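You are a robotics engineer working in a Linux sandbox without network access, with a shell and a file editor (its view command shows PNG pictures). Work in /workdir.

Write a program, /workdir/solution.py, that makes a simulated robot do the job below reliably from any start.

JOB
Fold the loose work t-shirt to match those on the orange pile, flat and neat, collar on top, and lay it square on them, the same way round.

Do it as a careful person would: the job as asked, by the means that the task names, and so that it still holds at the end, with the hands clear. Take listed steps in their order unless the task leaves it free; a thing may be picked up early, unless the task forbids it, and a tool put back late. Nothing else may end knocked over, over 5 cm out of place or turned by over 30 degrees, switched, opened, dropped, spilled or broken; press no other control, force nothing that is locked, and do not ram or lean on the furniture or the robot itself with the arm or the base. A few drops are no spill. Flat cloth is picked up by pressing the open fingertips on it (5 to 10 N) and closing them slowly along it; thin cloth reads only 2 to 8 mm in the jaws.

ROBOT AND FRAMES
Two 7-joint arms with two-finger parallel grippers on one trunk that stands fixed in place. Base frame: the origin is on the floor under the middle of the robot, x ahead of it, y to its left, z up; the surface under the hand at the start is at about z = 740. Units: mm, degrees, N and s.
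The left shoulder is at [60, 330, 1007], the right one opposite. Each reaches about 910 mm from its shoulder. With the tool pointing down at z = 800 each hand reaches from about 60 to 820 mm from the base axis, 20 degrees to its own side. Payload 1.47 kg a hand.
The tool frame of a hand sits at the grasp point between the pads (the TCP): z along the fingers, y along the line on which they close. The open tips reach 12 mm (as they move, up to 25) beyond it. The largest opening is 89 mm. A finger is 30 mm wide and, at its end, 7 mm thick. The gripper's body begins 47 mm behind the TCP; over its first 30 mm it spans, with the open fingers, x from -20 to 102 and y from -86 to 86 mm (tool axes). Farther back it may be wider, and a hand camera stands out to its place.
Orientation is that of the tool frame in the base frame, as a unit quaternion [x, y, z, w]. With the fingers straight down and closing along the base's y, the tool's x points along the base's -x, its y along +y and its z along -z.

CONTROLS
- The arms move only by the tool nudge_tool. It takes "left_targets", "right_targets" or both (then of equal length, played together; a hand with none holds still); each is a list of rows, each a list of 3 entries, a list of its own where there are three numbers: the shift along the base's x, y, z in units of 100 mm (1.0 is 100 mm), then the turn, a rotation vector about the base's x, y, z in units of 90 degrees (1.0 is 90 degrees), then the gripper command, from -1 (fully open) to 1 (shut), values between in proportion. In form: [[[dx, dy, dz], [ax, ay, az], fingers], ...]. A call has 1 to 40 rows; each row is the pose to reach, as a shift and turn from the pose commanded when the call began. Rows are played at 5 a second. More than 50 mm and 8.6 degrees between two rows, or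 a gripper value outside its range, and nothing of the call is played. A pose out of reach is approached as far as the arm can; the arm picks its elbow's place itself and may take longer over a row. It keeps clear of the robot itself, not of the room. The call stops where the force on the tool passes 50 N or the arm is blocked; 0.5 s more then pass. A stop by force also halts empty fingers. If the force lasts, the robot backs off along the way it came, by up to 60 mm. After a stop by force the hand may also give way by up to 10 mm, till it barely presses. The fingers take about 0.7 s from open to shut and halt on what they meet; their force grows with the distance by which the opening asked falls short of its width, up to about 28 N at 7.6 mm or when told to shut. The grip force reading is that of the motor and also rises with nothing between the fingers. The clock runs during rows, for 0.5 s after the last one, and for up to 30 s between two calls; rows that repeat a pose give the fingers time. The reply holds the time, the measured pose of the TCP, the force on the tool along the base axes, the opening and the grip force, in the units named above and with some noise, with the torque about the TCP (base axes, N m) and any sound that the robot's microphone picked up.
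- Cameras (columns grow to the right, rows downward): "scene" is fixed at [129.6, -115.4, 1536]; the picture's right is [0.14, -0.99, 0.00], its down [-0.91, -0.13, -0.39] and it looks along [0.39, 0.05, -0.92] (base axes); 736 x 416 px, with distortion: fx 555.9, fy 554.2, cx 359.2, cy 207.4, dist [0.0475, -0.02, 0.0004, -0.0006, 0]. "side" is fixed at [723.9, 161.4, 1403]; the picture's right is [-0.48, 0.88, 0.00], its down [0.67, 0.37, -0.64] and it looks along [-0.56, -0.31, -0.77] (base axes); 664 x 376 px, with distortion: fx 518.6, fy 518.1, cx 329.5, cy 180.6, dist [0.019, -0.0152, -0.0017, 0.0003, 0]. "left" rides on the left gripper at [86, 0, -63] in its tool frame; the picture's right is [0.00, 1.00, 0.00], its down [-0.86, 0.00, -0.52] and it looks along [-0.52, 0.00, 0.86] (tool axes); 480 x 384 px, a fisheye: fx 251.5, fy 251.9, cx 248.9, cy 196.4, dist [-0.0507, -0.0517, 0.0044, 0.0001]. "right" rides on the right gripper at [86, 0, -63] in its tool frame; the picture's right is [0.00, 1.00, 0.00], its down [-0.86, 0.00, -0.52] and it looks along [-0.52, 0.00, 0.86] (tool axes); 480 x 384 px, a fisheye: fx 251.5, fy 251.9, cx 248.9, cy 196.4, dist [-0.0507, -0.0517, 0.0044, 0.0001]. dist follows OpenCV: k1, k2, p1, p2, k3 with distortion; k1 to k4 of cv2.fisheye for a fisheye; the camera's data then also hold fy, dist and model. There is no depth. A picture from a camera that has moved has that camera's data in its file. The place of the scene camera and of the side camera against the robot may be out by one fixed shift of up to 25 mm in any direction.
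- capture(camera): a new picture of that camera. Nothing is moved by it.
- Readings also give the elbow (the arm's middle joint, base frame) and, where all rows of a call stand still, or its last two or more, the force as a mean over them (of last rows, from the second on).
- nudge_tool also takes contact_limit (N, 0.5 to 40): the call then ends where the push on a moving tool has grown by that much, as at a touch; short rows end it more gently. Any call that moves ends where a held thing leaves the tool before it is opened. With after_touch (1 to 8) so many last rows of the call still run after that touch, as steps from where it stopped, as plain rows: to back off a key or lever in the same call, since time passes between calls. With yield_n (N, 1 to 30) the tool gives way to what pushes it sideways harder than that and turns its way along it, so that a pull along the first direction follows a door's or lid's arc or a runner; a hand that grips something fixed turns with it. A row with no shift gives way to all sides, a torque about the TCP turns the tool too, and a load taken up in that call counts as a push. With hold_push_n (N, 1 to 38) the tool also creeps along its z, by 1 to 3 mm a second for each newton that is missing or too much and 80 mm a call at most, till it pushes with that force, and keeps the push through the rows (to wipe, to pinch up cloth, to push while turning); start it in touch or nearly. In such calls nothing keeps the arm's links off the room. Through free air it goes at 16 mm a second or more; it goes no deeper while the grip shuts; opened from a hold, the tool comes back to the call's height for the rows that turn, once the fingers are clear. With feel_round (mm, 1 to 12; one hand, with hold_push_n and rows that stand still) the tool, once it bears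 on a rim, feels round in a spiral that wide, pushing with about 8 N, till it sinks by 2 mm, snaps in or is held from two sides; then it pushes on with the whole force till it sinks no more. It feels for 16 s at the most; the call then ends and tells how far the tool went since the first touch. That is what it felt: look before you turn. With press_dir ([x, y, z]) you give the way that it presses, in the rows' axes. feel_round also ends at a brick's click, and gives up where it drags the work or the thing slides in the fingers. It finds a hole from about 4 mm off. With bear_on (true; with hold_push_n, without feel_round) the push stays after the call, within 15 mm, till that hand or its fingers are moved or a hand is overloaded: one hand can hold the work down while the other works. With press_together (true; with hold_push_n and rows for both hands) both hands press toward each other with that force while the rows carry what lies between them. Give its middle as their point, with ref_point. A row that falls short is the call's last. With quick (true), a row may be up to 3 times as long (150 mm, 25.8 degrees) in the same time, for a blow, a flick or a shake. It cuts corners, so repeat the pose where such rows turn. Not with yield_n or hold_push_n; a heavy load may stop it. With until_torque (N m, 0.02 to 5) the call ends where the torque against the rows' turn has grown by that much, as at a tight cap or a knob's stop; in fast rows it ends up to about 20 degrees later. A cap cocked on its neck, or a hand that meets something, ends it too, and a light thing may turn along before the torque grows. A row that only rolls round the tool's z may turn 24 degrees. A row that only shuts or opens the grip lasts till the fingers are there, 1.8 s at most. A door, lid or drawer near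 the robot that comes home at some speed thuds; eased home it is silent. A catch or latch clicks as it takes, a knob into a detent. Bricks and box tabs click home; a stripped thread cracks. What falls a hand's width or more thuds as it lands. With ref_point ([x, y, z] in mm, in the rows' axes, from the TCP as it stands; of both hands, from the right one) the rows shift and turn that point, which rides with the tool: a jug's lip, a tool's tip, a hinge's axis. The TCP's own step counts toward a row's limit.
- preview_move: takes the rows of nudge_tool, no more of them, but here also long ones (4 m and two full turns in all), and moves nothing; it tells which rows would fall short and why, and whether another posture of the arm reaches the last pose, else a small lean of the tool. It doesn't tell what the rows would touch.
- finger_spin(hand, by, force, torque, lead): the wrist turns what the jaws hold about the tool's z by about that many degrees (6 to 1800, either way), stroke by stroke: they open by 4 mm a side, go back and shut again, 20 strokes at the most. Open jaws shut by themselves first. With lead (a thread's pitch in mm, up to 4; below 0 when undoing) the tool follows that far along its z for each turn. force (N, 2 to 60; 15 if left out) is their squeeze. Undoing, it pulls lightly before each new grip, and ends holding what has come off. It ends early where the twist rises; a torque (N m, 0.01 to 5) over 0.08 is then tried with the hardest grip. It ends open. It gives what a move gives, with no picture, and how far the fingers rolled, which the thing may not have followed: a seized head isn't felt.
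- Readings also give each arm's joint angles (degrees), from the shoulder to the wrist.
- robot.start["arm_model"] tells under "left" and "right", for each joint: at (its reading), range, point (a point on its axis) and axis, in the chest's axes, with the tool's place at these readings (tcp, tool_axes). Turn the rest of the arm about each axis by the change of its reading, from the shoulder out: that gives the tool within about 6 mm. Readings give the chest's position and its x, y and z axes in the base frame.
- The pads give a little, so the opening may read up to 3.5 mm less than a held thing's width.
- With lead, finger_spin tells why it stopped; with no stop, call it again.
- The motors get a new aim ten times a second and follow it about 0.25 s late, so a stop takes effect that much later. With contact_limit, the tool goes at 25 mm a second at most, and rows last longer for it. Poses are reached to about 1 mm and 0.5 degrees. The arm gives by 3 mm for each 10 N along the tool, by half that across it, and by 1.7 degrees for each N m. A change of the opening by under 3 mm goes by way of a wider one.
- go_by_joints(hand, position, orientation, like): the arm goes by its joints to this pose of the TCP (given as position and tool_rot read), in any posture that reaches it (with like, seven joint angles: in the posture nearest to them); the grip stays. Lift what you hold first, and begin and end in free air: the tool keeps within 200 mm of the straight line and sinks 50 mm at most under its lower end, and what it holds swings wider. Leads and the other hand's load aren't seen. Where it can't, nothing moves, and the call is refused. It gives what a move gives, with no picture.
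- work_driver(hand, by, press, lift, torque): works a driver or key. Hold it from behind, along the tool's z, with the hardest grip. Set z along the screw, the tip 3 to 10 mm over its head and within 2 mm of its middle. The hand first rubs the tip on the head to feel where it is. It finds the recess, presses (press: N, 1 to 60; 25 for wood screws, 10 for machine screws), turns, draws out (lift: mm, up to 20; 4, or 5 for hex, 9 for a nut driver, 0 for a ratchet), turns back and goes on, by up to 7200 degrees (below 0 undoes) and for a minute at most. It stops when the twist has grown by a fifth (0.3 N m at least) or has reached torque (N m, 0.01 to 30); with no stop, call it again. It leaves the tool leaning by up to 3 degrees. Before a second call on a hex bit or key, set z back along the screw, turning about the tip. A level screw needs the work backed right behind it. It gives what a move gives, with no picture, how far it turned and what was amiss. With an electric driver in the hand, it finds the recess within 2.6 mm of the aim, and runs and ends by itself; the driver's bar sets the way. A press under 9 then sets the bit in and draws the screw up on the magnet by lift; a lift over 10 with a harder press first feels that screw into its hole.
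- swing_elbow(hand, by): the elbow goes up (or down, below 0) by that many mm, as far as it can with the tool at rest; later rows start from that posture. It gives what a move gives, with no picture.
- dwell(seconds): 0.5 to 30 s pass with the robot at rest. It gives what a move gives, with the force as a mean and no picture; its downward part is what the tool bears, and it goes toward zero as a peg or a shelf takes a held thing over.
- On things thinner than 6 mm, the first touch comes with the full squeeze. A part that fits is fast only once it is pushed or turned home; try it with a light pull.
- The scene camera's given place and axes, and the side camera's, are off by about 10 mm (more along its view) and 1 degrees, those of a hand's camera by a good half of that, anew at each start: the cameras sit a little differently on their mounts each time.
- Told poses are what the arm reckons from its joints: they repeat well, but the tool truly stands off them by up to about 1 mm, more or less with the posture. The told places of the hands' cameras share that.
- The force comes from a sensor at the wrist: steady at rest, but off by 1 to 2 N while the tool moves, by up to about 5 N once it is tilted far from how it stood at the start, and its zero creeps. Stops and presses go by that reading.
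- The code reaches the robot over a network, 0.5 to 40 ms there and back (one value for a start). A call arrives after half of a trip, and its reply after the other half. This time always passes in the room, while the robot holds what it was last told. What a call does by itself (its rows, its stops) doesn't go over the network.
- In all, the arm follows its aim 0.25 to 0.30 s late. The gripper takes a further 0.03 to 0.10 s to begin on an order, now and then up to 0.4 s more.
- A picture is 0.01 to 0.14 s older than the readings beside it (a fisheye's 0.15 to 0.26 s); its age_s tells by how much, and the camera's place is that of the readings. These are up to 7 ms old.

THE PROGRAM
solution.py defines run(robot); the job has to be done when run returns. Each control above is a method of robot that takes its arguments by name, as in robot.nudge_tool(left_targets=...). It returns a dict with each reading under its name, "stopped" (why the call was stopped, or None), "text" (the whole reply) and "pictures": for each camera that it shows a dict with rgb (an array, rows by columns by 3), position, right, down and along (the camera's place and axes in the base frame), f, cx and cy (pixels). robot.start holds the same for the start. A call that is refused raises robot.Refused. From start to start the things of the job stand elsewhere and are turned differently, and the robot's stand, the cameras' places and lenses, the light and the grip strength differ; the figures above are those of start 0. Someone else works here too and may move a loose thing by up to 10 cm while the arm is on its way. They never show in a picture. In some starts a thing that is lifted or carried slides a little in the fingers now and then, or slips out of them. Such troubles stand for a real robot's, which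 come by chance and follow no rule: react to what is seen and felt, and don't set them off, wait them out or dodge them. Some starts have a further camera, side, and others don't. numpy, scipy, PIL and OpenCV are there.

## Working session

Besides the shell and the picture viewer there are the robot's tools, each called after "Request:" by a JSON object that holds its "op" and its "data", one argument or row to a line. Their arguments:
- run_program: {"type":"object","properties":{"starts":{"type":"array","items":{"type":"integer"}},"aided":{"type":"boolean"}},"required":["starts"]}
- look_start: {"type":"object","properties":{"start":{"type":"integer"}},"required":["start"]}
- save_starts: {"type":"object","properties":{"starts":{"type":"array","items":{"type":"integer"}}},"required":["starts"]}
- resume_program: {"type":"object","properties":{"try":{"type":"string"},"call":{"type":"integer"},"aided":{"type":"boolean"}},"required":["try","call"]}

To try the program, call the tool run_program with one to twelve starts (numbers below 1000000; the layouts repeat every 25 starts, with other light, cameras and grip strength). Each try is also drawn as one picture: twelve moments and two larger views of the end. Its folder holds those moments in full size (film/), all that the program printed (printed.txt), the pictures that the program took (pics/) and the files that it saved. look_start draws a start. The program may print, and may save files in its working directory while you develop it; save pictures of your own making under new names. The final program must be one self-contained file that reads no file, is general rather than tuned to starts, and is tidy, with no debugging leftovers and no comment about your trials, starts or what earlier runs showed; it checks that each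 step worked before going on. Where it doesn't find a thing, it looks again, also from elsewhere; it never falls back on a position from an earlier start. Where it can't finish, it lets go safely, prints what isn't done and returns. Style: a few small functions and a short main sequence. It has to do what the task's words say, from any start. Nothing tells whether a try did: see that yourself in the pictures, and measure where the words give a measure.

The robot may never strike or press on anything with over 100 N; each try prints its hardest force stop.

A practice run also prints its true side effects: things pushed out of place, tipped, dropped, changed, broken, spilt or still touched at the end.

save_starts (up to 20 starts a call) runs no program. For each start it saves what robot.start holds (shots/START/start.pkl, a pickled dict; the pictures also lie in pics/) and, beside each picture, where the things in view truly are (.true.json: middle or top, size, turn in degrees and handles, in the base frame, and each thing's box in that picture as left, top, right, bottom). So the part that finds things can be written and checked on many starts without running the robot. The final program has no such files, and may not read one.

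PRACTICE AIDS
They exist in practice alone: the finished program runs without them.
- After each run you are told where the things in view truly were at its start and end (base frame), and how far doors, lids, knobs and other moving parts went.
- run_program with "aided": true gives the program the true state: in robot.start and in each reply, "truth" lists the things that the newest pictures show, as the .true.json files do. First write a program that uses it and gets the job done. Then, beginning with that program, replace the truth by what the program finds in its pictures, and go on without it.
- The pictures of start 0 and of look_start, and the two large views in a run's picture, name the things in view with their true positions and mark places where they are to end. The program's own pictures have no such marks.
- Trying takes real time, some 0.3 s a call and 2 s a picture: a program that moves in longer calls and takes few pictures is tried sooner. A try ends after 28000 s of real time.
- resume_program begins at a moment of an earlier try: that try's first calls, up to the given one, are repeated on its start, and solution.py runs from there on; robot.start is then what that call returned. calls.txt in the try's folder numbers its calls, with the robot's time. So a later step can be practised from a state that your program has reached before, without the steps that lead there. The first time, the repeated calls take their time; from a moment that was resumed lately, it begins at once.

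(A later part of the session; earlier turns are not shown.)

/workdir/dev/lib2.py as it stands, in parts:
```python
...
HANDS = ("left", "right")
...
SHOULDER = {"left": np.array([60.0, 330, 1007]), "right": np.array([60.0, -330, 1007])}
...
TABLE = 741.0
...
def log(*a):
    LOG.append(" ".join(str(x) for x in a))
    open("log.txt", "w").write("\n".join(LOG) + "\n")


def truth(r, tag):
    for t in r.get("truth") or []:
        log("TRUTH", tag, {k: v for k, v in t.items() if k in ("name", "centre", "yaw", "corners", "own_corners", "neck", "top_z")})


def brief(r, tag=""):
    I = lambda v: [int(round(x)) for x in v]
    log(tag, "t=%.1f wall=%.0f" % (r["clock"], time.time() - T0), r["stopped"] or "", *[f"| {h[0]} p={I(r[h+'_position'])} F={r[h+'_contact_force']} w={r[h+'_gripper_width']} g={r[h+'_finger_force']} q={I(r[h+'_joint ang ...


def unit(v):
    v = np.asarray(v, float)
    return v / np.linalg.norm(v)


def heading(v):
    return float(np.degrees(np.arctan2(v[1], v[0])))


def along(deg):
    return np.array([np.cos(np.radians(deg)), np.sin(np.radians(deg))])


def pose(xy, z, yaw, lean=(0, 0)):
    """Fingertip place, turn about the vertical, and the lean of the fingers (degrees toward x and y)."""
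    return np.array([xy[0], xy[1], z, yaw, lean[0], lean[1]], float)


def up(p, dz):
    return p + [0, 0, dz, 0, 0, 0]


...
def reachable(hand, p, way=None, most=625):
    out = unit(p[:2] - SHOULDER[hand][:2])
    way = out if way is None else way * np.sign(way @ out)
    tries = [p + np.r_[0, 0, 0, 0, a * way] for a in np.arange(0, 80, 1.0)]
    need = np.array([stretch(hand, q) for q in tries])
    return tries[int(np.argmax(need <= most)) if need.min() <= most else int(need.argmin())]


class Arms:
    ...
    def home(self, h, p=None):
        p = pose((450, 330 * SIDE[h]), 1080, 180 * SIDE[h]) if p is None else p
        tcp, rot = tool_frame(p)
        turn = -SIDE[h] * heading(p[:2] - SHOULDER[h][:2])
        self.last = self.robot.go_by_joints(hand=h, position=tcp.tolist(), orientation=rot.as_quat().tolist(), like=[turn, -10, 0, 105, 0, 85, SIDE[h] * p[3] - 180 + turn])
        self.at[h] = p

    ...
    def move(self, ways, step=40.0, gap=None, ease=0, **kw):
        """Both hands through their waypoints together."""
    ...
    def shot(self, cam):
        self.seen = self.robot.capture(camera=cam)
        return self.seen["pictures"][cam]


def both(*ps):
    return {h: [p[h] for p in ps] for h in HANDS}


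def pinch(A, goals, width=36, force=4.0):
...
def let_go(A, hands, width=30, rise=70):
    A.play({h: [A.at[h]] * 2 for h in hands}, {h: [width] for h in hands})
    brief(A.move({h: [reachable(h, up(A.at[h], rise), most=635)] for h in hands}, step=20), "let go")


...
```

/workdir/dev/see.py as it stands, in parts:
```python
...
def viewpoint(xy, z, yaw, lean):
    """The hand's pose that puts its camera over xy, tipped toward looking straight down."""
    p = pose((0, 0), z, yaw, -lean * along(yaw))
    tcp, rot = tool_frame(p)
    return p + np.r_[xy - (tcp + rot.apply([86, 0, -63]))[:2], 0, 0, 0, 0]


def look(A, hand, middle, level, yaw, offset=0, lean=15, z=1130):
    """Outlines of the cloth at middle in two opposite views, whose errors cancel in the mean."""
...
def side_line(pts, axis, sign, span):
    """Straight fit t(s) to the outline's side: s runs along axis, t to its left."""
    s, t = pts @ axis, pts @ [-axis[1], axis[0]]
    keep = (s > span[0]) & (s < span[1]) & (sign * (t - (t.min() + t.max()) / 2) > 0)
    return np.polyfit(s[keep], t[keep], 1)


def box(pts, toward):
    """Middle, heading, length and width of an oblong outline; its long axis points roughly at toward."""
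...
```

View /workdir/start0/pics/000_scene.png

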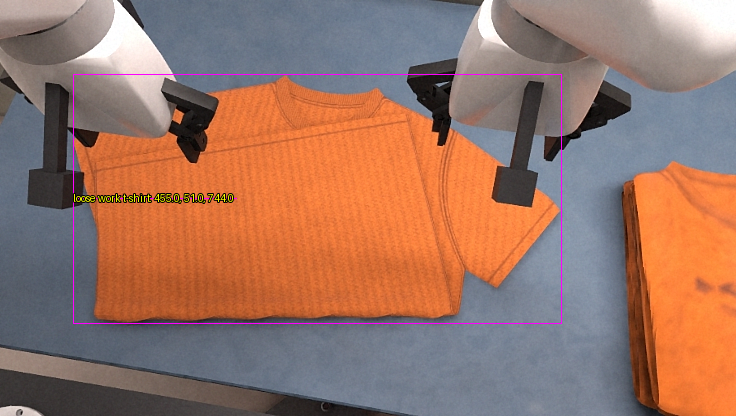

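```bash
cd /workdir; cat dev/q.sh dev/rel.py dev/pk.py dev/mont.py dev/ov.py dev/kin.py; ls runs | sed 's/_start.*//' | uniq -c; ls runs/011_start0 runs/011_start0/pics; cat shots/0/pics/000_scene.true.json
```

```text
# q.sh RUN pattern
grep -H "$2" runs/$1_*/log.txt | sed 's/F=\[[^]]*\] w=[0-9.]* g=[0-9.]* //g; s/runs.[0-9]*_start//; s/.log.txt//; s/wall=[0-9]* *//' | cut -c1-260
import sys,glob,re,ast,numpy as np
run=sys.argv[1]; tags=sys.argv[2:]
for d in sorted(glob.glob(f'runs/{int(run):03d}_*'),key=lambda d:int(d.split('start')[1])):
    L=open(d+'/log.txt').read().split('\n')
    piles=[ast.literal_eval(l[l.index('{'):]) for l in L if l.startswith('TRUTH') and 'folded' in l]
    if not piles: continue
    p=max(piles,key=lambda x:x['centre'][2]); P=np.array(p['centre'][:2]); a=np.radians(p['yaw']+90); f=np.array([np.cos(a),np.sin(a)]); lft=np.array([-f[1],f[0]])
    F=lambda c:'(%4d %4d %3d)'%((c[:2]-P)@f,(c[:2]-P)@lft,c[2]-799)
    print(d[5:],[l for l in L if l.startswith('layout')][0],[l[l.index('tilt'):][:8] for l in L if l.startswith('pile') and 'tilt' in l])
    for tag in tags:
        for l in L:
            if l.startswith('TRUTH '+tag) and 'loose' in l:
                t=ast.literal_eval(l[l.index('{'):])
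                print('  %-8s neck'%tag,F(np.array(t['neck'])),'own',*[F(np.array(c)) for c in t['own_corners']],'| corners',*[F(np.array(c)) for c in t['corners']],'top',t['top_z']-799)
# pk.py RUN tag : truth of the loose shirt in its own frame (s from collar tips line toward the fold, l lateral)
import sys,glob,ast,numpy as np
run=sys.argv[1]
for d in sorted(glob.glob(f'runs/{int(run):03d}_*'),key=lambda d:int(d.split('start')[1])):
    L=open(d+'/log.txt').read().split('\n')
    print(d[5:],*[l for l in L if l.startswith('layout')])
    for tag in sys.argv[2:]:
        seen=[np.mean(ast.literal_eval(l[l.index('['):]),0) for l in L if l.startswith(tag+' seen')]
        ts=[ast.literal_eval(l[l.index('{'):]) for l in L if l.startswith('TRUTH '+tag) and 'loose' in l]
        for S,t in zip(seen,ts):
            a=np.radians(S[2]); f=np.array([np.cos(a),np.sin(a)]); lf=np.array([-f[1],f[0]]); o=S[:2]+f*S[3]/2
            F=lambda c:'(%4d %4d %2d)'%(-(np.array(c[:2])-o)@f,(np.array(c[:2])-o)@lf,c[2]-741)
            print('  %-7s'%tag,np.round(S,1).tolist(),'neck',F(t['neck']),'own',*map(F,t['own_corners']),'top',t['top_z']-741)
import sys,glob,cv2,numpy as np,os
# mont.py run cols width pattern...
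run,cols,w=sys.argv[1],int(sys.argv[2]),int(sys.argv[3])
runs=sorted(glob.glob(f'runs/{int(run):03d}_*') if run.isdigit() else glob.glob('runs/'+run))
fs=[]
for run in runs:
  for p in sys.argv[4:]: fs+=sorted(glob.glob(f'{run}/{p}.png'))
ims=[]
for f in fs:
    im=cv2.imread(f); im=cv2.resize(im,(w,int(im.shape[0]*w/im.shape[1])),interpolation=cv2.INTER_AREA)
    cv2.putText(im,(f.split('/')[1][9:]+' ' if len(runs)>1 else '')+os.path.basename(f)[:-4],(4,16),0,0.55,(0,255,255),2); ims.append(im)
rows=[]
for i in range(0,len(ims),cols):
    r=ims[i:i+cols]; h=max(x.shape[0] for x in r)
    r=[np.pad(x,((0,h-x.shape[0]),(0,0),(0,0))) for x in r]; r=np.hstack(r)
    rows.append(np.pad(r,((0,0),(0,cols*w-r.shape[1]),(0,0))))
cv2.imwrite('dev/m.png',np.vstack(rows))
import sys,glob; sys.path.insert(0,'dev')
from lib0 import *
import json
def load(f):
    p=json.load(open(f[:-4]+'.json')); p={k:(np.array(v) if isinstance(v,list) else v) for k,v in p.items()}
    p['rgb']=cv2.imread(f)[:,:,::-1].copy(); return p
def grid(im,res,xr,yr):
    im=im.copy()
    for x in range(100,1000,100):
        r=int((xr[1]-x)/res); cv2.line(im,(0,r),(8,r),(255,255,0),1); cv2.putText(im,str(x),(10,r+4),0,0.35,(255,255,0),1)
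    for y in range(-800,800,100):
        c=int((yr[1]-y)/res); cv2.line(im,(c,0),(c,8),(255,255,0),1); cv2.putText(im,str(y),(c-12,20),0,0.35,(255,255,0),1)
    for x in range(100,1000,100):
        for y in range(-800,800,100):
            cv2.circle(im,(int((yr[1]-y)/res),int((xr[1]-x)/res)),1,(255,255,255),-1)
    return im
if __name__=='__main__':
    # ov.py run cols res z x0 x1 y0 y1 sel...   (sel: cam:index)
    run=sys.argv[1]; cols=int(sys.argv[2]); res=float(sys.argv[3]); z=float(sys.argv[4]); xr=tuple(map(int,sys.argv[5:7])); yr=tuple(map(int,sys.argv[7:9]))
    runs=sorted(glob.glob(f'runs/{int(run):03d}_*') if run.isdigit() else glob.glob('runs/'+run)); ims=[]
    for r in runs:
        for sel in sys.argv[9:]:
            cam,i=sel.split(':'); fs=sorted(glob.glob(f'{r}/pics/*_{cam}.png'))
            try: f=fs[int(i)]
            except IndexError: continue
            im=grid(ortho(load(f),z,res,xr,yr),res,xr,yr); cv2.putText(im,r[14:]+' '+f.split('/')[-1][:-4],(30,im.shape[0]-8),0,0.5,(255,255,255),1); ims.append(im)
    while len(ims)%cols: ims.append(ims[0]*0)
    cv2.imwrite('dev/m.png',np.vstack([np.hstack(ims[i:i+cols]) for i in range(0,len(ims),cols)])[:,:,::-1])
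import pickle, numpy as np
from scipy.spatial.transform import Rotation as Rot
from scipy.optimize import least_squares
S=pickle.load(open('/workdir/shots/0/start.pkl','rb')); M=S['arm_model']
def fk(h,q,allpts=False):
    m=M[h]; R=Rot.identity(); t=np.zeros(3); pts=[]
    for a,p,q0,qi in zip(m['axis'],m['point'],m['at'],q):
        pts.append(R.apply(p)+t+[0,0,1007])
        r=Rot.from_rotvec(np.array(a)*(qi-q0),degrees=True)
        t=R.apply(np.array(p)-r.apply(p))+t; R=R*r
    tcp=R.apply(m['tcp'])+t+[0,0,1007]; rot=R*Rot.from_matrix(np.array(m['tool_axes']).T)
    return (tcp,rot,pts) if allpts else (tcp,rot)
def ik(h,tcp,rot,like,w=0.01):
    like=np.array(like,float)
    def res(q):
        p,r=fk(h,q); return np.r_[p-tcp,(r*rot.inv()).as_rotvec(degrees=True)*3,w*(q-like)*[1,1,30,1,1,1,1]]
    s=least_squares(res,like); return s.x, np.abs(s.fun[:6]).max()
if __name__=='__main__':
    import sys; sys.path.insert(0,'dev')
    from lib1 import *
    for h,p in (('left',pose((430,250),1080,90)),('left',pose((430,250),1080,180)),('left',pose((450,330),1080,180)),('right',pose((450,-330),1080,-180)),('right',pose((430,-250),1080,-90)),('right',pose((450,-540),1120,-90))):
        print(h,p,np.round(ik(h,*tool_frame(p),[0,0,0,110,0,70,0])[0],1))
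      1 002
      1 004
      1 005
      2 006
      4 007
     12 008
     12 009
      8 010
     12 011
      3 012
     12 013
     12 014
      8 015
     12 016
runs/011_start0:
calls.txt
film
film.png
log.txt
pics
printed.txt
solution.py

runs/011_start0/pics:
000_left.json
000_left.png
000_right.json
000_right.png
000_scene.json
000_scene.png
000_side.json
000_side.png
005_right.json
005_right.png
007_right.json
007_right.png
010_right.json
010_right.png
013_left.json
013_left.png
016_left.json
016_left.png
024_left.json
024_left.png
025_right.json
025_right.png
032_left.json
032_left.png
033_right.json
033_right.png
044_left.json
044_left.png
047_left.json
047_left.png
055_left.json
055_left.png
056_right.json
056_right.png
058_side.json
058_side.png
059_left.json
059_left.png
060_right.json
060_right.png
063_side.json
063_side.png
064_scene.json
064_scene.png
065_left.json
065_left.png
066_right.json
066_right.png
068_left.json
068_left.png
069_right.json
069_right.png
072_left.json
072_left.png
073_right.json
073_right.png
080_right.json
080_right.png
082_right.json
082_right.png
{"time_s": 0.0, "things": [{"name": "loose work t-shirt", "centre": [455.0, 51.0, 744.0], "corners": [[246.0, 277.0, 741.0], [380.0, -263.0, 743.0], [534.0, -328.0, 741.0], [511.0, 414.0, 742.0]], "top_z": 758.0, "own_corners": [[474.0, 364.0, 747.0], [642.0, -100.0, 746.0], [534.0, -328.0, 741.0], [531.0, 395.0, 741.0]], "lies_open": 0.64, "neck": [664.0, 34.0, 742.0], "box": [73, 74, 561, 323]}]}
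```

```bash
cd /workdir; grep -H "^hang \|^phase 1\|^phase 2" runs/016_*/log.txt | sed 's/q=\[[^]]*\]//g; s/runs.016_start//; s/.log.txt//' | cut -c1-220; python3 dev/pk.py 16 strip; cat dev/tab.py; python3 dev/tab.py
```

```text
0:hang t=38.8 wall=368  | l p=[345, 404, 1305] F=[-0.8, 1.3, -0.1] w=3.0 g=8.4  | r p=[329, -261, 1317] F=[1.2, 1.1, -0.7] w=3.7 g=28.0 
0:phase 1 t=41.9 wall=421  | l p=[635, 398, 1032] F=[-0.7, 1.3, 0.2] w=3.0 g=8.0  | r p=[620, -260, 1074] F=[-1.6, 0.7, 0.3] w=3.7 g=28.0 
0:phase 2 t=45.1 wall=484  | l p=[334, 392, 779] F=[-0.4, 0.6, 0.3] w=3.0 g=8.4  | r p=[320, -260, 780] F=[0.1, 0.8, -0.2] w=3.3 g=27.8 
1:hang t=43.0 wall=429  | l p=[345, 403, 1304] F=[0.7, -1.9, -1.3] w=2.8 g=11.4  | r p=[329, -261, 1317] F=[-1.4, 1.8, -0.7] w=3.5 g=27.6 
1:phase 1 t=46.2 wall=486  | l p=[635, 400, 1032] F=[0.5, -0.6, -0.5] w=2.8 g=11.7  | r p=[620, -260, 1072] F=[-2.8, 1.6, -0.9] w=3.5 g=27.6 
1:phase 2 t=49.3 wall=548  | l p=[335, 390, 779] F=[0.6, -1.2, 0.3] w=2.8 g=11.4  | r p=[320, -260, 782] F=[0.1, 0.5, -0.1] w=3.2 g=27.4 
11:hang t=37.8 wall=349  | l p=[345, 403, 1305] F=[-0.4, -2.0, 0.3] w=2.3 g=27.4  | r p=[328, -261, 1318] F=[0.0, 1.6, -0.9] w=4.0 g=6.1 
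11:phase 1 t=41.8 wall=393  | l p=[635, 399, 1033] F=[0.1, -1.7, 0.2] w=2.3 g=28.4  | r p=[620, -260, 1072] F=[-0.2, 1.6, -0.9] w=4.0 g=6.0 
11:phase 2 t=44.9 wall=436  | l p=[334, 392, 778] F=[-0.1, -1.4, 0.5] w=2.3 g=28.0  | r p=[320, -261, 781] F=[0.1, 1.1, 0.1] w=4.0 g=6.1 
16:hang t=50.1 wall=489  | l p=[345, 403, 1305] F=[-0.5, -1.5, -1.5] w=3.3 g=5.3  | r p=[328, -260, 1317] F=[0.1, 1.2, -0.7] w=3.5 g=28.3 
16:phase 1 t=54.0 wall=547  | l p=[635, 400, 1033] F=[-0.5, -1.5, -1.0] w=3.3 g=5.6  | r p=[620, -260, 1073] F=[0.1, 0.9, -0.4] w=3.3 g=27.8 
16:phase 2 t=57.1 wall=599  | l p=[334, 391, 778] F=[-0.1, -1.0, -0.3] w=3.3 g=5.6  | r p=[320, -261, 781] F=[0.1, 0.3, 0.2] w=3.3 g=27.9 
19:hang t=37.6 wall=374  | l p=[346, 403, 1305] F=[-0.5, -1.9, -0.5] w=3.1 g=6.6  | r p=[329, -260, 1317] F=[1.7, 1.3, 0.2] w=3.7 g=23.1 
19:phase 1 t=41.6 wall=438  | l p=[634, 400, 1033] F=[-0.4, -2.0, -0.4] w=3.1 g=6.0  | r p=[620, -260, 1074] F=[0.5, 1.5, -0.7] w=3.7 g=22.9 
19:phase 2 t=45.5 wall=511  | l p=[336, 392, 777] F=[-0.4, -1.2, 0.2] w=3.1 g=6.2  | r p=[321, -260, 780] F=[0.0, 0.6, -0.1] w=3.1 g=22.6 
2:hang t=36.8 wall=363  | l p=[345, 403, 1305] F=[0.4, -2.0, -1.4] w=3.3 g=3.9  | r p=[329, -261, 1316] F=[0.2, 1.3, -0.8] w=3.6 g=27.9 
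2:phase 1 t=39.9 wall=417  | l p=[635, 399, 1031] F=[-0.2, -1.5, -0.6] w=3.3 g=4.6  | r p=[620, -260, 1073] F=[-0.1, 1.5, -0.1] w=3.6 g=27.9 
2:phase 2 t=43.2 wall=487  | l p=[335, 391, 779] F=[0.2, -1.0, -0.1] w=3.3 g=4.6  | r p=[319, -259, 782] F=[-0.3, 0.6, 0.2] w=3.3 g=28.6 
22:hang t=38.4 wall=389  | l p=[345, 403, 1305] F=[-0.1, -1.9, -0.5] w=3.1 g=7.0  | r p=[329, -260, 1317] F=[0.5, 1.0, -1.0] w=3.6 g=28.3 
22:phase 1 t=42.3 wall=455  | l p=[635, 399, 1032] F=[0.1, -1.7, -0.3] w=3.1 g=7.3  | r p=[620, -260, 1072] F=[0.0, 0.9, -0.9] w=3.6 g=27.5 
22:phase 2 t=46.3 wall=537  | l p=[336, 392, 778] F=[0.4, -1.1, 0.1] w=2.9 g=7.6  | r p=[320, -260, 781] F=[0.6, 0.6, -0.1] w=3.6 g=27.8 
3:hang t=38.2 wall=381  | l p=[345, 403, 1305] F=[-0.7, -0.8, -0.7] w=3.2 g=4.8  | r p=[329, -261, 1318] F=[-0.3, 1.1, -0.5] w=3.5 g=27.8 
3:phase 1 t=42.1 wall=451  | l p=[634, 400, 1032] F=[-0.2, -1.2, -0.4] w=3.2 g=4.0  | r p=[620, -259, 1072] F=[0.8, 1.2, -0.8] w=3.5 g=27.6 
3:phase 2 t=46.0 wall=539  | l p=[336, 392, 777] F=[-0.1, -0.6, 0.2] w=3.5 g=5.3  | r p=[320, -261, 782] F=[0.4, 1.1, 0.2] w=3.2 g=27.9 
4:hang t=38.0 wall=380  | l p=[345, 403, 1305] F=[0.0, -0.9, -0.3] w=2.4 g=28.2  | r p=[328, -261, 1317] F=[-0.1, 1.5, -0.4] w=3.6 g=27.7 
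4:phase 1 t=41.2 wall=435  | l p=[636, 399, 1032] F=[0.0, -1.0, 0.4] w=2.4 g=28.0  | r p=[621, -260, 1072] F=[2.1, 0.8, 0.7] w=3.6 g=27.9 
4:phase 2 t=44.3 wall=502  | l p=[335, 392, 779] F=[0.4, -0.9, 1.3] w=2.8 g=28.0  | r p=[319, -260, 781] F=[0.4, 0.9, -0.1] w=3.2 g=27.5 
5:hang t=39.3 wall=350  | l p=[346, 403, 1304] F=[1.5, -1.3, 1.7] w=2.8 g=21.9  | r p=[329, -261, 1317] F=[0.4, 1.0, -1.3] w=4.4 g=3.9 
5:phase 1 t=42.6 wall=396  | l p=[634, 399, 1032] F=[0.7, -1.2, 1.3] w=2.8 g=21.7  | r p=[620, -260, 1073] F=[0.0, 0.9, -0.6] w=4.4 g=4.6 
5:phase 2 t=45.7 wall=446  | l p=[334, 391, 778] F=[0.2, -1.0, 0.6] w=2.4 g=22.2  | r p=[319, -260, 781] F=[-0.2, 0.3, 0.1] w=4.4 g=4.2 
6:hang t=38.3 wall=358 stopped in row 16 (right hand): the force on the tool passed its limit at 50 N (the readings are from after the stop); the commanded pose is now the measured one | l p=[368, 292, 1134] F=[-0.2, 1.2
6:phase 1 t=43.6 wall=450  | l p=[634, 397, 1032] F=[-0.3, -0.9, -0.4] w=3.3 g=4.5  | r p=[620, -261, 1072] F=[-0.1, 0.8, -0.5] w=3.7 g=28.2 
6:phase 2 t=47.6 wall=516  | l p=[335, 392, 778] F=[0.2, -0.7, 0.0] w=3.3 g=4.0  | r p=[320, -260, 782] F=[-0.2, 0.5, 0.2] w=3.7 g=27.9 
7:hang t=40.5 wall=394  | l p=[346, 403, 1306] F=[0.3, -0.2, -0.5] w=3.1 g=4.5  | r p=[329, -261, 1317] F=[-0.6, 0.9, -1.2] w=3.6 g=28.0 
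7:phase 1 t=43.8 wall=446  | l p=[635, 399, 1031] F=[0.3, 0.1, -0.3] w=3.1 g=4.9  | r p=[620, -260, 1072] F=[-0.2, 0.8, -0.5] w=3.6 g=28.1 
7:phase 2 t=47.0 wall=518  | l p=[335, 392, 778] F=[0.2, -0.3, 0.4] w=3.1 g=4.3  | r p=[319, -260, 782] F=[0.5, 0.3, -0.3] w=3.1 g=28.0 
016_start0 layout 0 ('low', 18, 14, 22, 50, 7)
  strip   [447.3, 52.4, -91.6, 707.0, 286.8, -1.4] neck (  19    4  1) own ( 692   57  0) ( 682  -61  0) ( 129   53  4) ( 166  -76  0) top 20.0
016_start1 layout 1 ('mid', 18, 14, 22, 50, 7)
  strip   [449.7, 45.6, -92.3, 696.4, 294.2, -2.4] neck (  18    6  1) own ( 694   72  1) ( 683  -77  1) ( 134   56  4) ( 163  -60  0) top 22.0
016_start2 layout 2 ('mid2', 18, 14, 22, 50, 7)
  strip   [448.6, 48.7, -90.4, 716.6, 294.2, -1.4] neck (  25   -4  1) own ( 694   65  1) ( 689  -67  0) ( 139   54  4) ( 174  -68  0) top 23.0
016_start3 layout 3 ('hang', 18, 14, 22, 50, 7)
  strip   [446.6, 43.8, -92.1, 699.9, 284.2, -2.0] neck (  20    9  1) own ( 691   85  1) ( 684  -74  1) ( 136   65  4) ( 162  -69  0) top 34.0
016_start4 layout 4 ('low', 35, 22, 22, 64, 7)
  strip   [449.2, 50.7, -92.5, 704.5, 284.5, -1.7] neck (  19    9  1) own ( 694   83  1) ( 679  -88  0) ( 133   61  4) ( 162  -70  0) top 31.0
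016_start5 layout 5 ('mid', 35, 22, 22, 64, 7)
  strip   [448.2, 48.0, -91.2, 705.3, 290.4, -2.8] neck (  20    2  1) own ( 694   93  1) ( 687  -71  1) ( 133   57  4) ( 170  -67  0) top 33.0
016_start6 layout 6 ('mid2', 35, 22, 22, 64, 10)
  strip   [443.8, 46.5, -91.0, 675.4, 271.8, -2.4] neck (  12    1  1) own ( 669  113  1) ( 672  -66  1) ( 119   53  4) ( 201  -48  0) top 34.0
016_start7 layout 7 ('hang', 35, 22, 22, 64, 10)
  strip   [445.2, 45.8, -91.8, 709.0, 285.0, -1.3] neck (  23    8  1) own ( 697   51  1) ( 689  -73  0) ( 135   62  4) ( 165  -76  0) top 21.0
016_start11 layout 11 ('hang', 50, 22, 30, 64, 10)
  strip   [453.4, 43.6, -92.2, 682.1, 280.8, -1.6] neck (  14    3  1) own ( 689   70  1) ( 678  -70  0) ( 129   62  4) ( 167  -57  0) top 22.0
016_start16 layout 16 ('low', 50, 45, 22, 56, 10)
  strip   [450.4, 45.9, -93.1, 679.0, 277.4, -2.4] neck (   9   11  1) own ( 684   57  1) ( 671  -74  0) ( 124   62  4) ( 155  -67  0) top 20.0
016_start19 layout 19 ('mid', 50, 45, 22, 56, 10)
  strip   [449.6, 47.1, -92.4, 685.0, 282.1, -3.4] neck (  11    6  1) own ( 686   73  1) ( 673  -82  0) ( 121   61  4) ( 157  -74  0) top 22.0
016_start22 layout 22 ('mid2', 50, 22, 30, 64, 10)
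  strip   [451.8, 46.8, -92.3, 708.3, 293.4, -3.0] neck (  23    4  1) own ( 698   70  1) ( 689  -79  1) ( 136   61  4) ( 169  -65  0) top 24.0
import glob,ast,re,numpy as np
seen={}
for d in sorted(glob.glob('runs/0*')):
    s=int(d.split('start')[1])%25
    try: L=open(d+'/log.txt').read().split('\n')
    except: continue
    ps=[ast.literal_eval(l[l.index('{'):]) for l in L if l.startswith('TRUTH') and 'folded' in l][:3]
    if ps and s not in seen: seen[s]=max(ps,key=lambda t:t['centre'][2])
for s,p in sorted(seen.items()):
    P=np.array(p['centre'][:2]); a=np.radians(p['yaw']+90); f=np.array([np.cos(a),np.sin(a)]); l=np.array([-f[1],f[0]])
    S=np.array([60,330])
    D=lambda u,v:int(np.linalg.norm(P+u*f+v*l-S))
    sh=next(k for k in range(300) if D(120,128+k)<870)
    print(s,p['centre'],p['yaw']+90,'NL',D(-186,135),'f120',D(120,128),'f186',D(186,135),'shift',sh,'left edge y',(P+(143+sh)*l+np.outer([-186,186],f))[:,1].round())
0 [428.0, -577.0, 789.0] 3.0 NL 801 f120 910 f186 938 shift 47 left edge y [-397. -378.]
1 [534.0, -583.0, 789.0] 13.0 NL 864 f120 946 f186 968 shift 84 left edge y [-404. -320.]
2 [461.0, -570.0, 789.0] -9.0 NL 775 f120 958 f186 1000 shift 128 left edge y [-273. -331.]
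3 [402.0, -623.0, 789.0] 3.0 NL 841 f120 936 f186 961 shift 76 left edge y [-414. -395.]
4 [460.0, -599.0, 789.0] -6.0 NL 808 f120 973 f186 1010 shift 139 left edge y [-299. -338.]
5 [548.0, -547.0, 789.0] 4.0 NL 810 f120 952 f186 986 shift 104 left edge y [-314. -288.]
6 [517.0, -470.0, 789.0] -2.0 NL 714 f120 891 f186 932 shift 31 left edge y [-290. -303.]
7 [515.0, -501.0, 789.0] -5.0 NL 736 f120 923 f186 966 shift 78 left edge y [-265. -297.]
8 [456.0, -574.0, 789.0] 7.0 NL 816 f120 911 f186 936 shift 47 left edge y [-408. -363.]
9 [555.0, -486.0, 789.0] 6.0 NL 761 f120 904 f186 939 shift 44 left edge y [-319. -281.]
10 [404.0, -609.0, 789.0] 1.0 NL 822 f120 931 f186 958 shift 71 left edge y [-398. -392.]
11 [544.0, -494.0, 789.0] -6.0 NL 739 f120 939 f186 984 shift 108 left edge y [-225. -264.]
12 [452.0, -568.0, 789.0] -5.0 NL 778 f120 939 f186 977 shift 92 left edge y [-318. -350.]
13 [415.0, -599.0, 789.0] -7.0 NL 794 f120 952 f186 988 shift 108 left edge y [-327. -373.]
14 [464.0, -519.0, 789.0] -8.0 NL 729 f120 915 f186 958 shift 66 left edge y [-286. -338.]
15 [410.0, -604.0, 789.0] 4.0 NL 826 f120 921 f186 946 shift 58 left edge y [-416. -391.]
16 [485.0, -571.0, 789.0] -9.0 NL 783 f120 973 f186 1015 shift 154 left edge y [-249. -307.]
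17 [445.0, -596.0, 789.0] -6.0 NL 801 f120 962 f186 999 shift 123 left edge y [-312. -351.]
18 [449.0, -585.0, 789.0] 0.0 NL 805 f120 937 f186 969 shift 82 left edge y [-360. -360.]
19 [551.0, -582.0, 789.0] 12.0 NL 865 f120 958 f186 982 shift 100 left edge y [-383. -306.]
20 [423.0, -520.0, 789.0] -8.0 NL 718 f120 892 f186 933 shift 32 left edge y [-321. -373.]
21 [417.0, -595.0, 789.0] 0.0 NL 808 f120 928 f186 958 shift 70 left edge y [-382. -382.]
22 [421.0, -656.0, 789.0] -6.0 NL 853 f120 1001 f186 1035 shift 169 left edge y [-326. -365.]
23 [529.0, -457.0, 789.0] -6.0 NL 699 f120 902 f186 947 shift 50 left edge y [-246. -284.]
24 [476.0, -579.0, 789.0] -2.0 NL 802 f120 953 f186 988 shift 107 left edge y [-323. -336.]
```

```bash
cd /workdir; python3 dev/ov.py 11 4 2.8 742 100 1000 -600 650 left:1 ; python3 -c "
import cv2; im=cv2.imread('dev/m.png'); print(im.shape)"
```

```text
(966, 1788, 3)
```

View /workdir/dev/m.png

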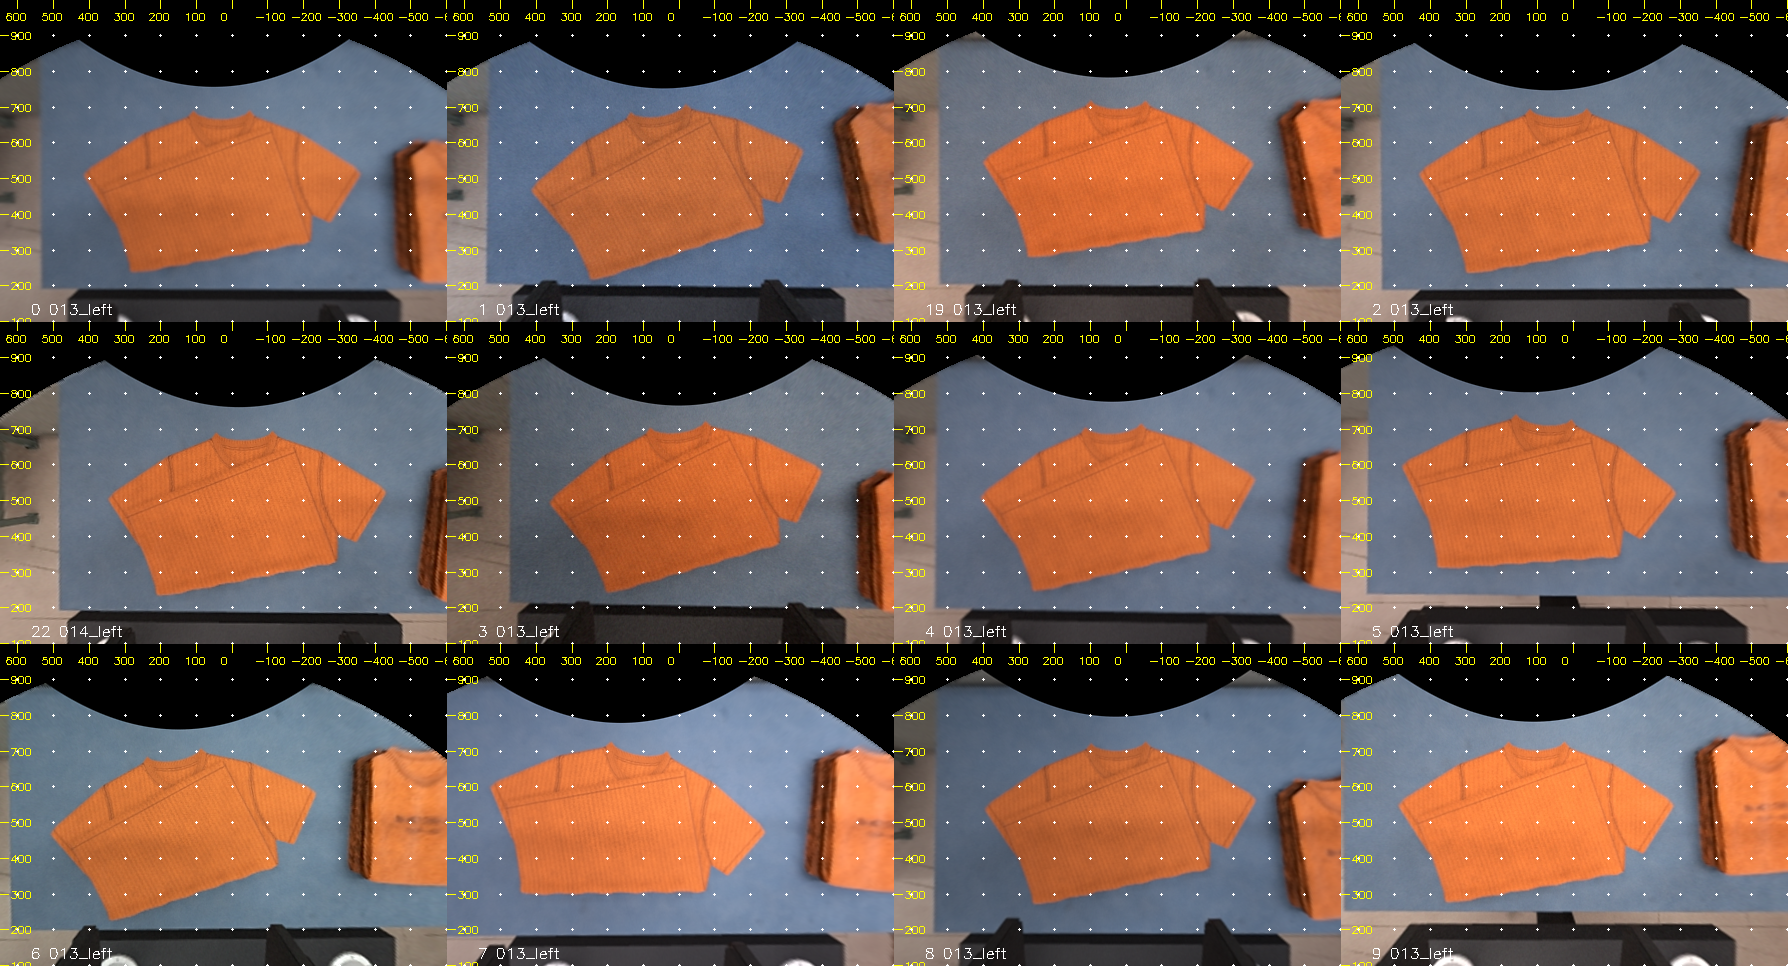

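```bash
cd /workdir; cat > dev/e9.py <<'EOF'

AIR = 40
UPTO = 4
NECKS = {(664, 34): 0, (664, 58): 1, (660, 46): 2, (677, 13): 3, (687, 39): 4, (715, 93): 5, (674, 164): 6, (686, 110): 7, (706, 20): 8, (693, 101): 9, (648, 1): 10, (730, 116): 11, (663, 6): 12, (670, 3): 13, (696, 66): 14, (661, 84): 15, (633, 50): 16, (668, 51): 17, (656, -3): 18, (695, 25): 19, (642, 100): 20, (646, 59): 21, (667, -31): 22, (739, 102): 23, (692, 32): 24}
BASE = dict(hem_in=122, far=560, az=42, arc=0.8, W=282, extra=15, half=0.85, end_lean=25)
VARS = {0: {}, 1: dict(far=590), 2: dict(far=530), 3: dict(hem_in=105), 4: dict(arc=0.55), 5: dict(arc=0.55, half=0.6), 6: dict(end_lean=0), 7: dict(hem_in=105, far=590),
        8: dict(half=0.6), 11: dict(far=530, half=0.6), 22: dict(end_lean=0, half=0.7), 23: dict(hem_in=135)}
X_RIDGE = 265


def top_of(r):
    return max([x for x in r["truth"] if "folded" in x["name"]], key=lambda x: x["centre"][2])


def loose(r):
    return [x for x in r["truth"] if "loose" in x["name"]][0]


def slide(A, P, ph, by, lean=6):
    way = along(ph + 90) * np.sign(by)
    at = lambda s, dz=0: pose(P + way * (s - 156), TABLE - 8 + dz + 3 * AIR, ph - 90, lean * way)
    A.home("right", reachable("right", at(-30, 170)))
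    A.move({"right": [reachable("right", at(-30, 90), most=640)]}, step=40, gap=89)
    brief(A.move({"right": [at(-30, 20), at(-30)]}, step=20), "down")
    brief(A.move({"right": [at(abs(by))]}, step=14, ease=1), "pushed")
    A.move({"right": [at(abs(by) - 25), reachable("right", at(abs(by) - 25, 170))]}, step=25)


def held(mid, z, h, span, out=0, back=0):
    """Both hands on a line across heading h."""
    e = along(h + 90) * span / 2
    left = pose(mid + e, z, h + 90 + 180 * out, -4 * along(h + 90) + back * along(h))
    way = along(heading(left[:2] - SHOULDER["left"][:2]) - np.interp(left[0], (220, 380), (24, 0)))
    return {"left": reachable("left", left, way, most=628), "right": reachable("right", pose(mid - e, z, h - 90, 4 * along(h + 90) + back * along(h)), most=628)}


def step1(A, t, y_hem, V):
    HL, HR, SR, SL = [np.array(c[:2], float) for c in t["own_corners"]]
    N = np.array(t["neck"][:2], float)
    eu = unit(SL - SR); ev = np.array([-eu[1], eu[0]]); yaw = heading(-ev)
    e = unit(HL - HR); n = np.array([e[1], -e[0]]); a = heading(n)
    g = pose(HR + V["hem_in"] * e - 3 * n, TABLE + 6, a - 270, -6 * n)
    g = reachable("right", g, e, most=640)
    A.home("right", reachable("right", up(g, 200)))
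    pinch(A, {"right": g}, 36, 2.5)
    top = pose(N + 330 * ev - 200 * eu, TABLE + 285, yaw - 240, -20 * ev)
    mid = (top + g) / 2 + [0, 0, 30, 0, 0, 0]
    brief(A.move({"right": [up(A.at["right"], 40) - np.r_[20 * n, 0, 0, 0, 0], mid, top]}, step=35, ease=1), "hem up")
    sh = reachable("left", pose(N + 28 * ev - 136 * eu, TABLE + 2, yaw + 180), ev, most=635)
    pinch(A, {"left": sh}, 36, 5)
    D = 640
    def pair(x, z, d=D, az=0, lr=70, ll=0):
        return {"left": pose((x, y_hem + 320 + d / 2), TABLE + z, 270, (ll, 0)), "right": pose((x, y_hem + 320 - d / 2), TABLE + z, -180 - az, lr * along(90 - az))}
    first = {"right": up(A.at["right"], 10), "left": up(A.at["left"], 120) + [-20, 0, 0, 0, 0, 0]}
    xf = X_RIDGE + V["far"]
    brief(A.move(both(first, pair(520, 400, D - 60, 30, 50, 30), pair(600, 555, D, 20, 70, 50), pair(xf, 555, D, V["az"], 75, 70)), step=40, ease=2), "hang")
    A.shot("side"); A.shot("scene")
    brief(A.move(both(pair(xf - 10, 510, D, V["az"], 75, 68), pair(xf - 150, 360, D, 20, 70, 45), pair(X_RIDGE + 170, 150, D, 0, 45, 15), pair(X_RIDGE + 25, 40 + AIR, D, 0, 15, 0), pair(X_RIDGE, 15 + AIR, D, 0, 8, 0)), step=35, ease=1), "laid")
    let_go(A, HANDS)


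def views(A, c, tag):
    A.move({h: [reachable(h, up(A.at[h], 150))] for h in HANDS}, step=110, gap=89, quick=True)
    A.home("right", pose((400, -400), 1050, -180)); A.home("left", viewpoint(c + [70, 0], 1130, 180, 8))
    seen = look(A, "left", c, 748, 0, 70, 8)
    truth(A.seen, tag)
    return seen


def survey(A, c, tag):
    seen = [box(o, -90) for o in views(A, c, tag)]
    log(tag + " seen", np.round(seen, 1).tolist())
    return np.mean(seen, 0)


def step2(A, y_hem, V):
    seen = views(A, np.array([500, y_hem + 340]), "open")
    if AIR:
        R0, f, HL, SL = np.array([X_RIDGE, 0.]), along(90), np.array([X_RIDGE + 380., y_hem]), np.array([X_RIDGE + 518., y_hem + 520])
    else:
        line = np.mean([side_line(o, along(90), 1, (y_hem + 60, y_hem + 600)) for o in seen], 0)
        R0, f = np.array([-line[1], 0]), along(90 + np.degrees(np.arctan(line[0])))
        HL, HR, SR, SL = [np.array(c[:2], float) for c in loose(A.seen)["own_corners"]]
    m = np.array([f[1], -f[0]]); a = heading(m)
    log("ridge", R0.round(), round(a, 1), "hem", round((HL - R0) @ m), "sleeve", round((SL - R0) @ m))
    grips = {"right": HL + 24 * f - 5 * m, "left": SL + 40 * along(a - 122) - 5 * along(a - 32)}
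    yaws = {"right": (a - 90, a - 90), "left": (a + 238, a + 302)}
    goals = {h: reachable(h, pose(grips[h], TABLE + 8, yaws[h][0]), most=642) for h in HANDS}
    for h in HANDS:
        A.home(h, reachable(h, up(goals[h], 200)))
    pinch(A, goals, 40, 5)
    rows = []
    for k in np.linspace(0.1, 1, 10):
        row = {}
        for h in HANDS:
            d0 = (grips[h] - R0) @ m
            r = d0 - V["W"] - V["extra"] / 2
            z = V["arc"] * r * np.sin(np.pi * k) + 22 * k + 8 * (1 - k) + AIR
            row[h] = reachable(h, pose(grips[h] - m * r * (1 - np.cos(np.pi * k)), TABLE + z, yaws[h][0] + k * (yaws[h][1] - yaws[h][0]), V["end_lean"] * k * m * (1 if h == "right" else 0.5)), most=635)
        rows.append(row)
    brief(A.move(both(*rows), step=30, ease=1), "side over")
    let_go(A, HANDS, 36)


def grip(A, c0, sh, span, width, force, out=0):
    goals = held(c0, TABLE + 8, sh, span, out)
    over = held(c0 + [40, 0], TABLE + 200, sh, span + 120, out)
    for h in HANDS:
        A.home(h, over[h])
    pinch(A, goals, width, force)
    return np.linalg.norm(A.at["left"][:2] - A.at["right"][:2])


def job(robot):
    A = Arms(robot)
    t = robot.start["truth"][0]
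    lay = NECKS.get((int(t["neck"][0]), int(t["neck"][1])), -1)
    V = {**BASE, **VARS.get(lay, {})}
    log("layout", lay, VARS.get(lay))
    A.home("left")
    A.home("right", viewpoint(np.array([470, -560]), 1130, -90, 15))
    A.shot("right"); truth(A.seen, "pile")
    pile = top_of(A.seen)
    P = np.array(pile["centre"][:2], float); ph = pile["yaw"] + 90; ptop = 799
    edge = max((P + 143 * along(ph + 90) + k * along(ph))[1] for k in (-186, 186))
    y_hem = max(-250, edge + 75)
    log("y_hem", y_hem)
    step1(A, t, y_hem, V)
    if UPTO < 2:
        return views(A, np.array([500, y_hem + 340]), "open")
    step2(A, y_hem, V)
    S = survey(A, np.array([420, y_hem + 340]), "strip")
    if UPTO < 3:
        return
    if AIR:
        S = np.array([X_RIDGE + 141, y_hem + 340, -90, 700, 282])
    sh = S[2]
    c0 = S[:2] + along(sh) * (S[3] / 2 - 22)
    Wd = grip(A, c0, sh, S[4] - 2 * 22, 44, 7, 1)
    r = (S[3] - 22 - 45) / 2
    way = [held(c0 - r * (1 - np.cos(np.pi * k)) * along(sh), TABLE + V["half"] * r * np.sin(np.pi * k) + 8 + 22 * k + AIR, sh, Wd, 1) for k in np.linspace(0.1, 1, 10)]
    brief(A.move(both(*way), step=35, ease=1), "halved")
    let_go(A, HANDS, 36)
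    c = S[:2] - 175 * along(sh)
    S = survey(A, c, "packet")
    if UPTO < 4:
        return
    if AIR:
        S = np.array([*c, sh, 365, 286])
    t_along, t_inside, t_width, t_force = 22, 22, 56, 8
    sh = S[2]
    fg = 181 - 30 - t_along
    by = next(k for k in range(0, 400, 5) if np.linalg.norm(P + fg * along(ph) + (143 - t_inside + k) * along(ph + 90) - SHOULDER["left"][:2]) < 825)
    log("by", by)
    slide(A, P, ph, by)
    P0 = P + by * along(ph + 90)
    A.move({"right": [reachable("right", viewpoint(P0, 1100, -90, 15))]}, step=110, quick=True)
    A.shot("right"); truth(A.seen, "near")
    pile = top_of(A.seen)
    P = np.array(pile["centre"][:2], float); ph = pile["yaw"] + 90
    if AIR:
        P = P0
    c0 = S[:2] - along(sh) * (S[3] / 2 - 30 - t_along)
    L = S[3] - 30 - t_along
    Wd = grip(A, c0, sh, S[4] - 2 * t_inside, t_width, t_force)
    A.shot("left"); A.shot("right")
    way = [held(c0 + s * along(sh), TABLE + z + AIR, sh, Wd) for s, z in ((15, 90), (90, 220), (170, 320), (190, 420))]
    brief(A.move(both(*way), step=35, ease=1), "hanging")
    A.shot("side"); A.shot("left"); A.shot("right"); truth(A.seen, "hanging")
    c1 = c0 + 190 * along(sh)
    f0 = fg - L + 5
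    om = P + f0 * along(ph)
    way = [held(c1 + (om - c1) * k ** 2, TABLE + 420 + AIR, sh + (ph - sh) * min(1, k * 1.25), Wd) for k in np.linspace(0.1, 1, 10)]
    brief(A.move(both(*way), step=35, ease=3), "over pile")
    A.shot("side"); A.shot("left"); truth(A.seen, "over")
    way = [held(P + f * along(ph), ptop + z + AIR, ph, Wd) for f, z in ((f0, L - 10), (f0 + 60, L - 50), (f0 + 170, L - 150), (fg - 30, 55), (fg, 16))]
    brief(A.move(both(*way), step=30, ease=1), "landed")
    A.shot("left"); A.shot("right"); truth(A.seen, "landed")
    let_go(A, HANDS, 36)
    A.move({"left": [up(A.at["left"], 60) + [-40, 60, 0, 0, 0, 0], pose((450, 250), 1050, 120)], "right": [up(A.at["right"], 60) + [-40, 0, 0, 0, 0, 0], pose(P, 1100, -130)]}, step=110, gap=89, quick=True)
    A.home("right", viewpoint(P, 1130, -90, 15))
    log("end seen", np.round([box(c, 0) for c in look(A, "right", P, ptop + 10, -90)], 1).tolist()); truth(A.seen, "placed")
    slide(A, P, ph, -by - 6)
    A.move({"right": [reachable("right", viewpoint(P - by * along(ph + 90), 1100, -90, 15))]}, step=110, quick=True)
    A.shot("right"); truth(A.seen, "end")
    brief(A.last, "end")
EOF
cat dev/lib2.py dev/see.py dev/e9.py > solution.py
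```

```text
(no output)
```

Request:
{"op": "run_program", "data": {
  "starts": [0,6,8,22,23,11],
  "aided": true
}}

```text
start 0: the program ran to its end; ended at 116 s after 55 calls; force stops 0; side effects: none; picture: runs/017_start0/film.png
truly, at the start (base frame, mm): loose work t-shirt middle [455.0, 51.0, 744.0], its own corners (two of the hem, then the upper outer ends) [[474.0, 364.0, 747.0], [642.0, -100.0, 746.0], [534.0, -328.0, 741.0], [531.0, 395.0, 741.0]], the middle of its top edge [664.0, 34.0, 742.0], 64% lying open
truly, at the end (base frame, mm): loose work t-shirt middle [455.0, 51.0, 744.0], its own corners (two of the hem, then the upper outer ends) [[474.0, 364.0, 747.0], [642.0, -100.0, 746.0], [534.0, -328.0, 741.0], [531.0, 395.0, 741.0]], the middle of its top edge [664.0, 34.0, 742.0], 64% lying open; folded orange t-shirt middle [428.0, -577.0, 789.0], turned -87.0 degrees; folded orange t-shirt middle [437.0, -577.0, 769.0], turned -86.0 degrees; folded orange t-shirt middle [442.0, -574.0, 749.0], turned -88.0 degrees
crashed

start 6: the program ran to its end; ended at 112 s after 55 calls; force stops 0; side effects: none; picture: runs/017_start6/film.png
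truly, at the start (base frame, mm): loose work t-shirt middle [465.0, 151.0, 744.0], its own corners (two of the hem, then the upper outer ends) [[439.0, 464.0, 747.0], [671.0, 28.0, 746.0], [596.0, -213.0, 741.0], [492.0, 503.0, 741.0]], the middle of its top edge [674.0, 164.0, 742.0], 64% lying open
truly, at the end (base frame, mm): loose work t-shirt middle [465.0, 151.0, 744.0], its own corners (two of the hem, then the upper outer ends) [[439.0, 464.0, 747.0], [671.0, 28.0, 746.0], [596.0, -213.0, 741.0], [492.0, 503.0, 741.0]], the middle of its top edge [674.0, 164.0, 742.0], 64% lying open; folded orange t-shirt middle [517.0, -470.0, 789.0], turned -92.0 degrees; folded orange t-shirt middle [527.0, -477.0, 769.0], turned -91.0 degrees; folded orange t-shirt middle [533.0, -475.0, 749.0], turned -94.0 degrees
crashed

start 8: the program ran to its end; ended at 111 s after 55 calls; force stops 0; side effects: none; picture: runs/017_start8/film.png
truly, at the start (base frame, mm): loose work t-shirt middle [496.0, 30.0, 744.0], its own corners (two of the hem, then the upper outer ends) [[505.0, 343.0, 747.0], [689.0, -115.0, 746.0], [588.0, -347.0, 741.0], [561.0, 376.0, 741.0]], the middle of its top edge [706.0, 20.0, 742.0], 64% lying open; folded orange t-shirt middle [456.0, -574.0, 789.0], turned -83.0 degrees; folded orange t-shirt middle [465.0, -573.0, 769.0], turned -82.0 degrees; folded orange t-shirt middle [470.0, -565.0, 749.0], turned -84.0 degrees
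truly, at the end (base frame, mm): loose work t-shirt middle [496.0, 30.0, 744.0], its own corners (two of the hem, then the upper outer ends) [[505.0, 343.0, 747.0], [689.0, -115.0, 746.0], [588.0, -347.0, 741.0], [561.0, 376.0, 741.0]], the middle of its top edge [706.0, 20.0, 742.0], 64% lying open; folded orange t-shirt middle [456.0, -574.0, 789.0], turned -83.0 degrees; folded orange t-shirt middle [465.0, -573.0, 769.0], turned -82.0 degrees; folded orange t-shirt middle [470.0, -565.0, 749.0], turned -84.0 degrees
crashed

start 22: the program ran to its end; ended at 117 s after 55 calls; force stops 0; side effects: none; picture: runs/017_start22/film.png
truly, at the start (base frame, mm): loose work t-shirt middle [458.0, -18.0, 744.0], its own corners (two of the hem, then the upper outer ends) [[469.0, 296.0, 747.0], [648.0, -165.0, 746.0], [545.0, -396.0, 741.0], [526.0, 328.0, 741.0]], the middle of its top edge [667.0, -31.0, 742.0], 64% lying open
truly, at the end (base frame, mm): loose work t-shirt middle [458.0, -18.0, 744.0], its own corners (two of the hem, then the upper outer ends) [[469.0, 296.0, 747.0], [648.0, -165.0, 746.0], [545.0, -396.0, 741.0], [526.0, 328.0, 741.0]], the middle of its top edge [667.0, -31.0, 742.0], 64% lying open; folded orange t-shirt middle [421.0, -656.0, 789.0], turned -96.0 degrees; folded orange t-shirt middle [431.0, -668.0, 769.0], turned -95.0 degrees; folded orange t-shirt middle [436.0, -665.0, 749.0], turned -98.0 degrees
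crashed

start 23: the program ran to its end; ended at 87 s after 42 calls; force stops 0; side effects: none; picture: runs/017_start23/film.png
truly, at the start (base frame, mm): loose work t-shirt middle [530.0, 119.0, 744.0], its own corners (two of the hem, then the upper outer ends) [[550.0, 432.0, 747.0], [717.0, -32.0, 746.0], [608.0, -261.0, 741.0], [607.0, 463.0, 741.0]], the middle of its top edge [739.0, 102.0, 742.0], 64% lying open
truly, at the end (base frame, mm): loose work t-shirt middle [530.0, 119.0, 744.0], its own corners (two of the hem, then the upper outer ends) [[550.0, 432.0, 747.0], [717.0, -32.0, 746.0], [608.0, -261.0, 741.0], [607.0, 463.0, 741.0]], the middle of its top edge [739.0, 102.0, 742.0], 64% lying open; folded orange t-shirt middle [529.0, -457.0, 789.0], turned -96.0 degrees; folded orange t-shirt middle [539.0, -469.0, 769.0], turned -95.0 degrees; folded orange t-shirt middle [544.0, -466.0, 749.0], turned -97.0 degrees
crashed

start 11: the program ran to its end; ended at 114 s after 55 calls; force stops 0; side effects: none; picture: runs/017_start11/film.png
truly, at the start (base frame, mm): loose work t-shirt middle [520.0, 122.0, 744.0], its own corners (two of the hem, then the upper outer ends) [[524.0, 436.0, 747.0], [715.0, -19.0, 746.0], [618.0, -253.0, 741.0], [579.0, 470.0, 741.0]], the middle of its top edge [730.0, 116.0, 742.0], 64% lying open
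truly, at the end (base frame, mm): loose work t-shirt middle [520.0, 122.0, 744.0], its own corners (two of the hem, then the upper outer ends) [[524.0, 436.0, 747.0], [715.0, -19.0, 746.0], [618.0, -253.0, 741.0], [579.0, 470.0, 741.0]], the middle of its top edge [730.0, 116.0, 742.0], 64% lying open; folded orange t-shirt middle [544.0, -494.0, 789.0], turned -96.0 degrees; folded orange t-shirt middle [553.0, -505.0, 769.0], turned -94.0 degrees; folded orange t-shirt middle [559.0, -502.0, 749.0], turned -97.0 degrees
crashed
```

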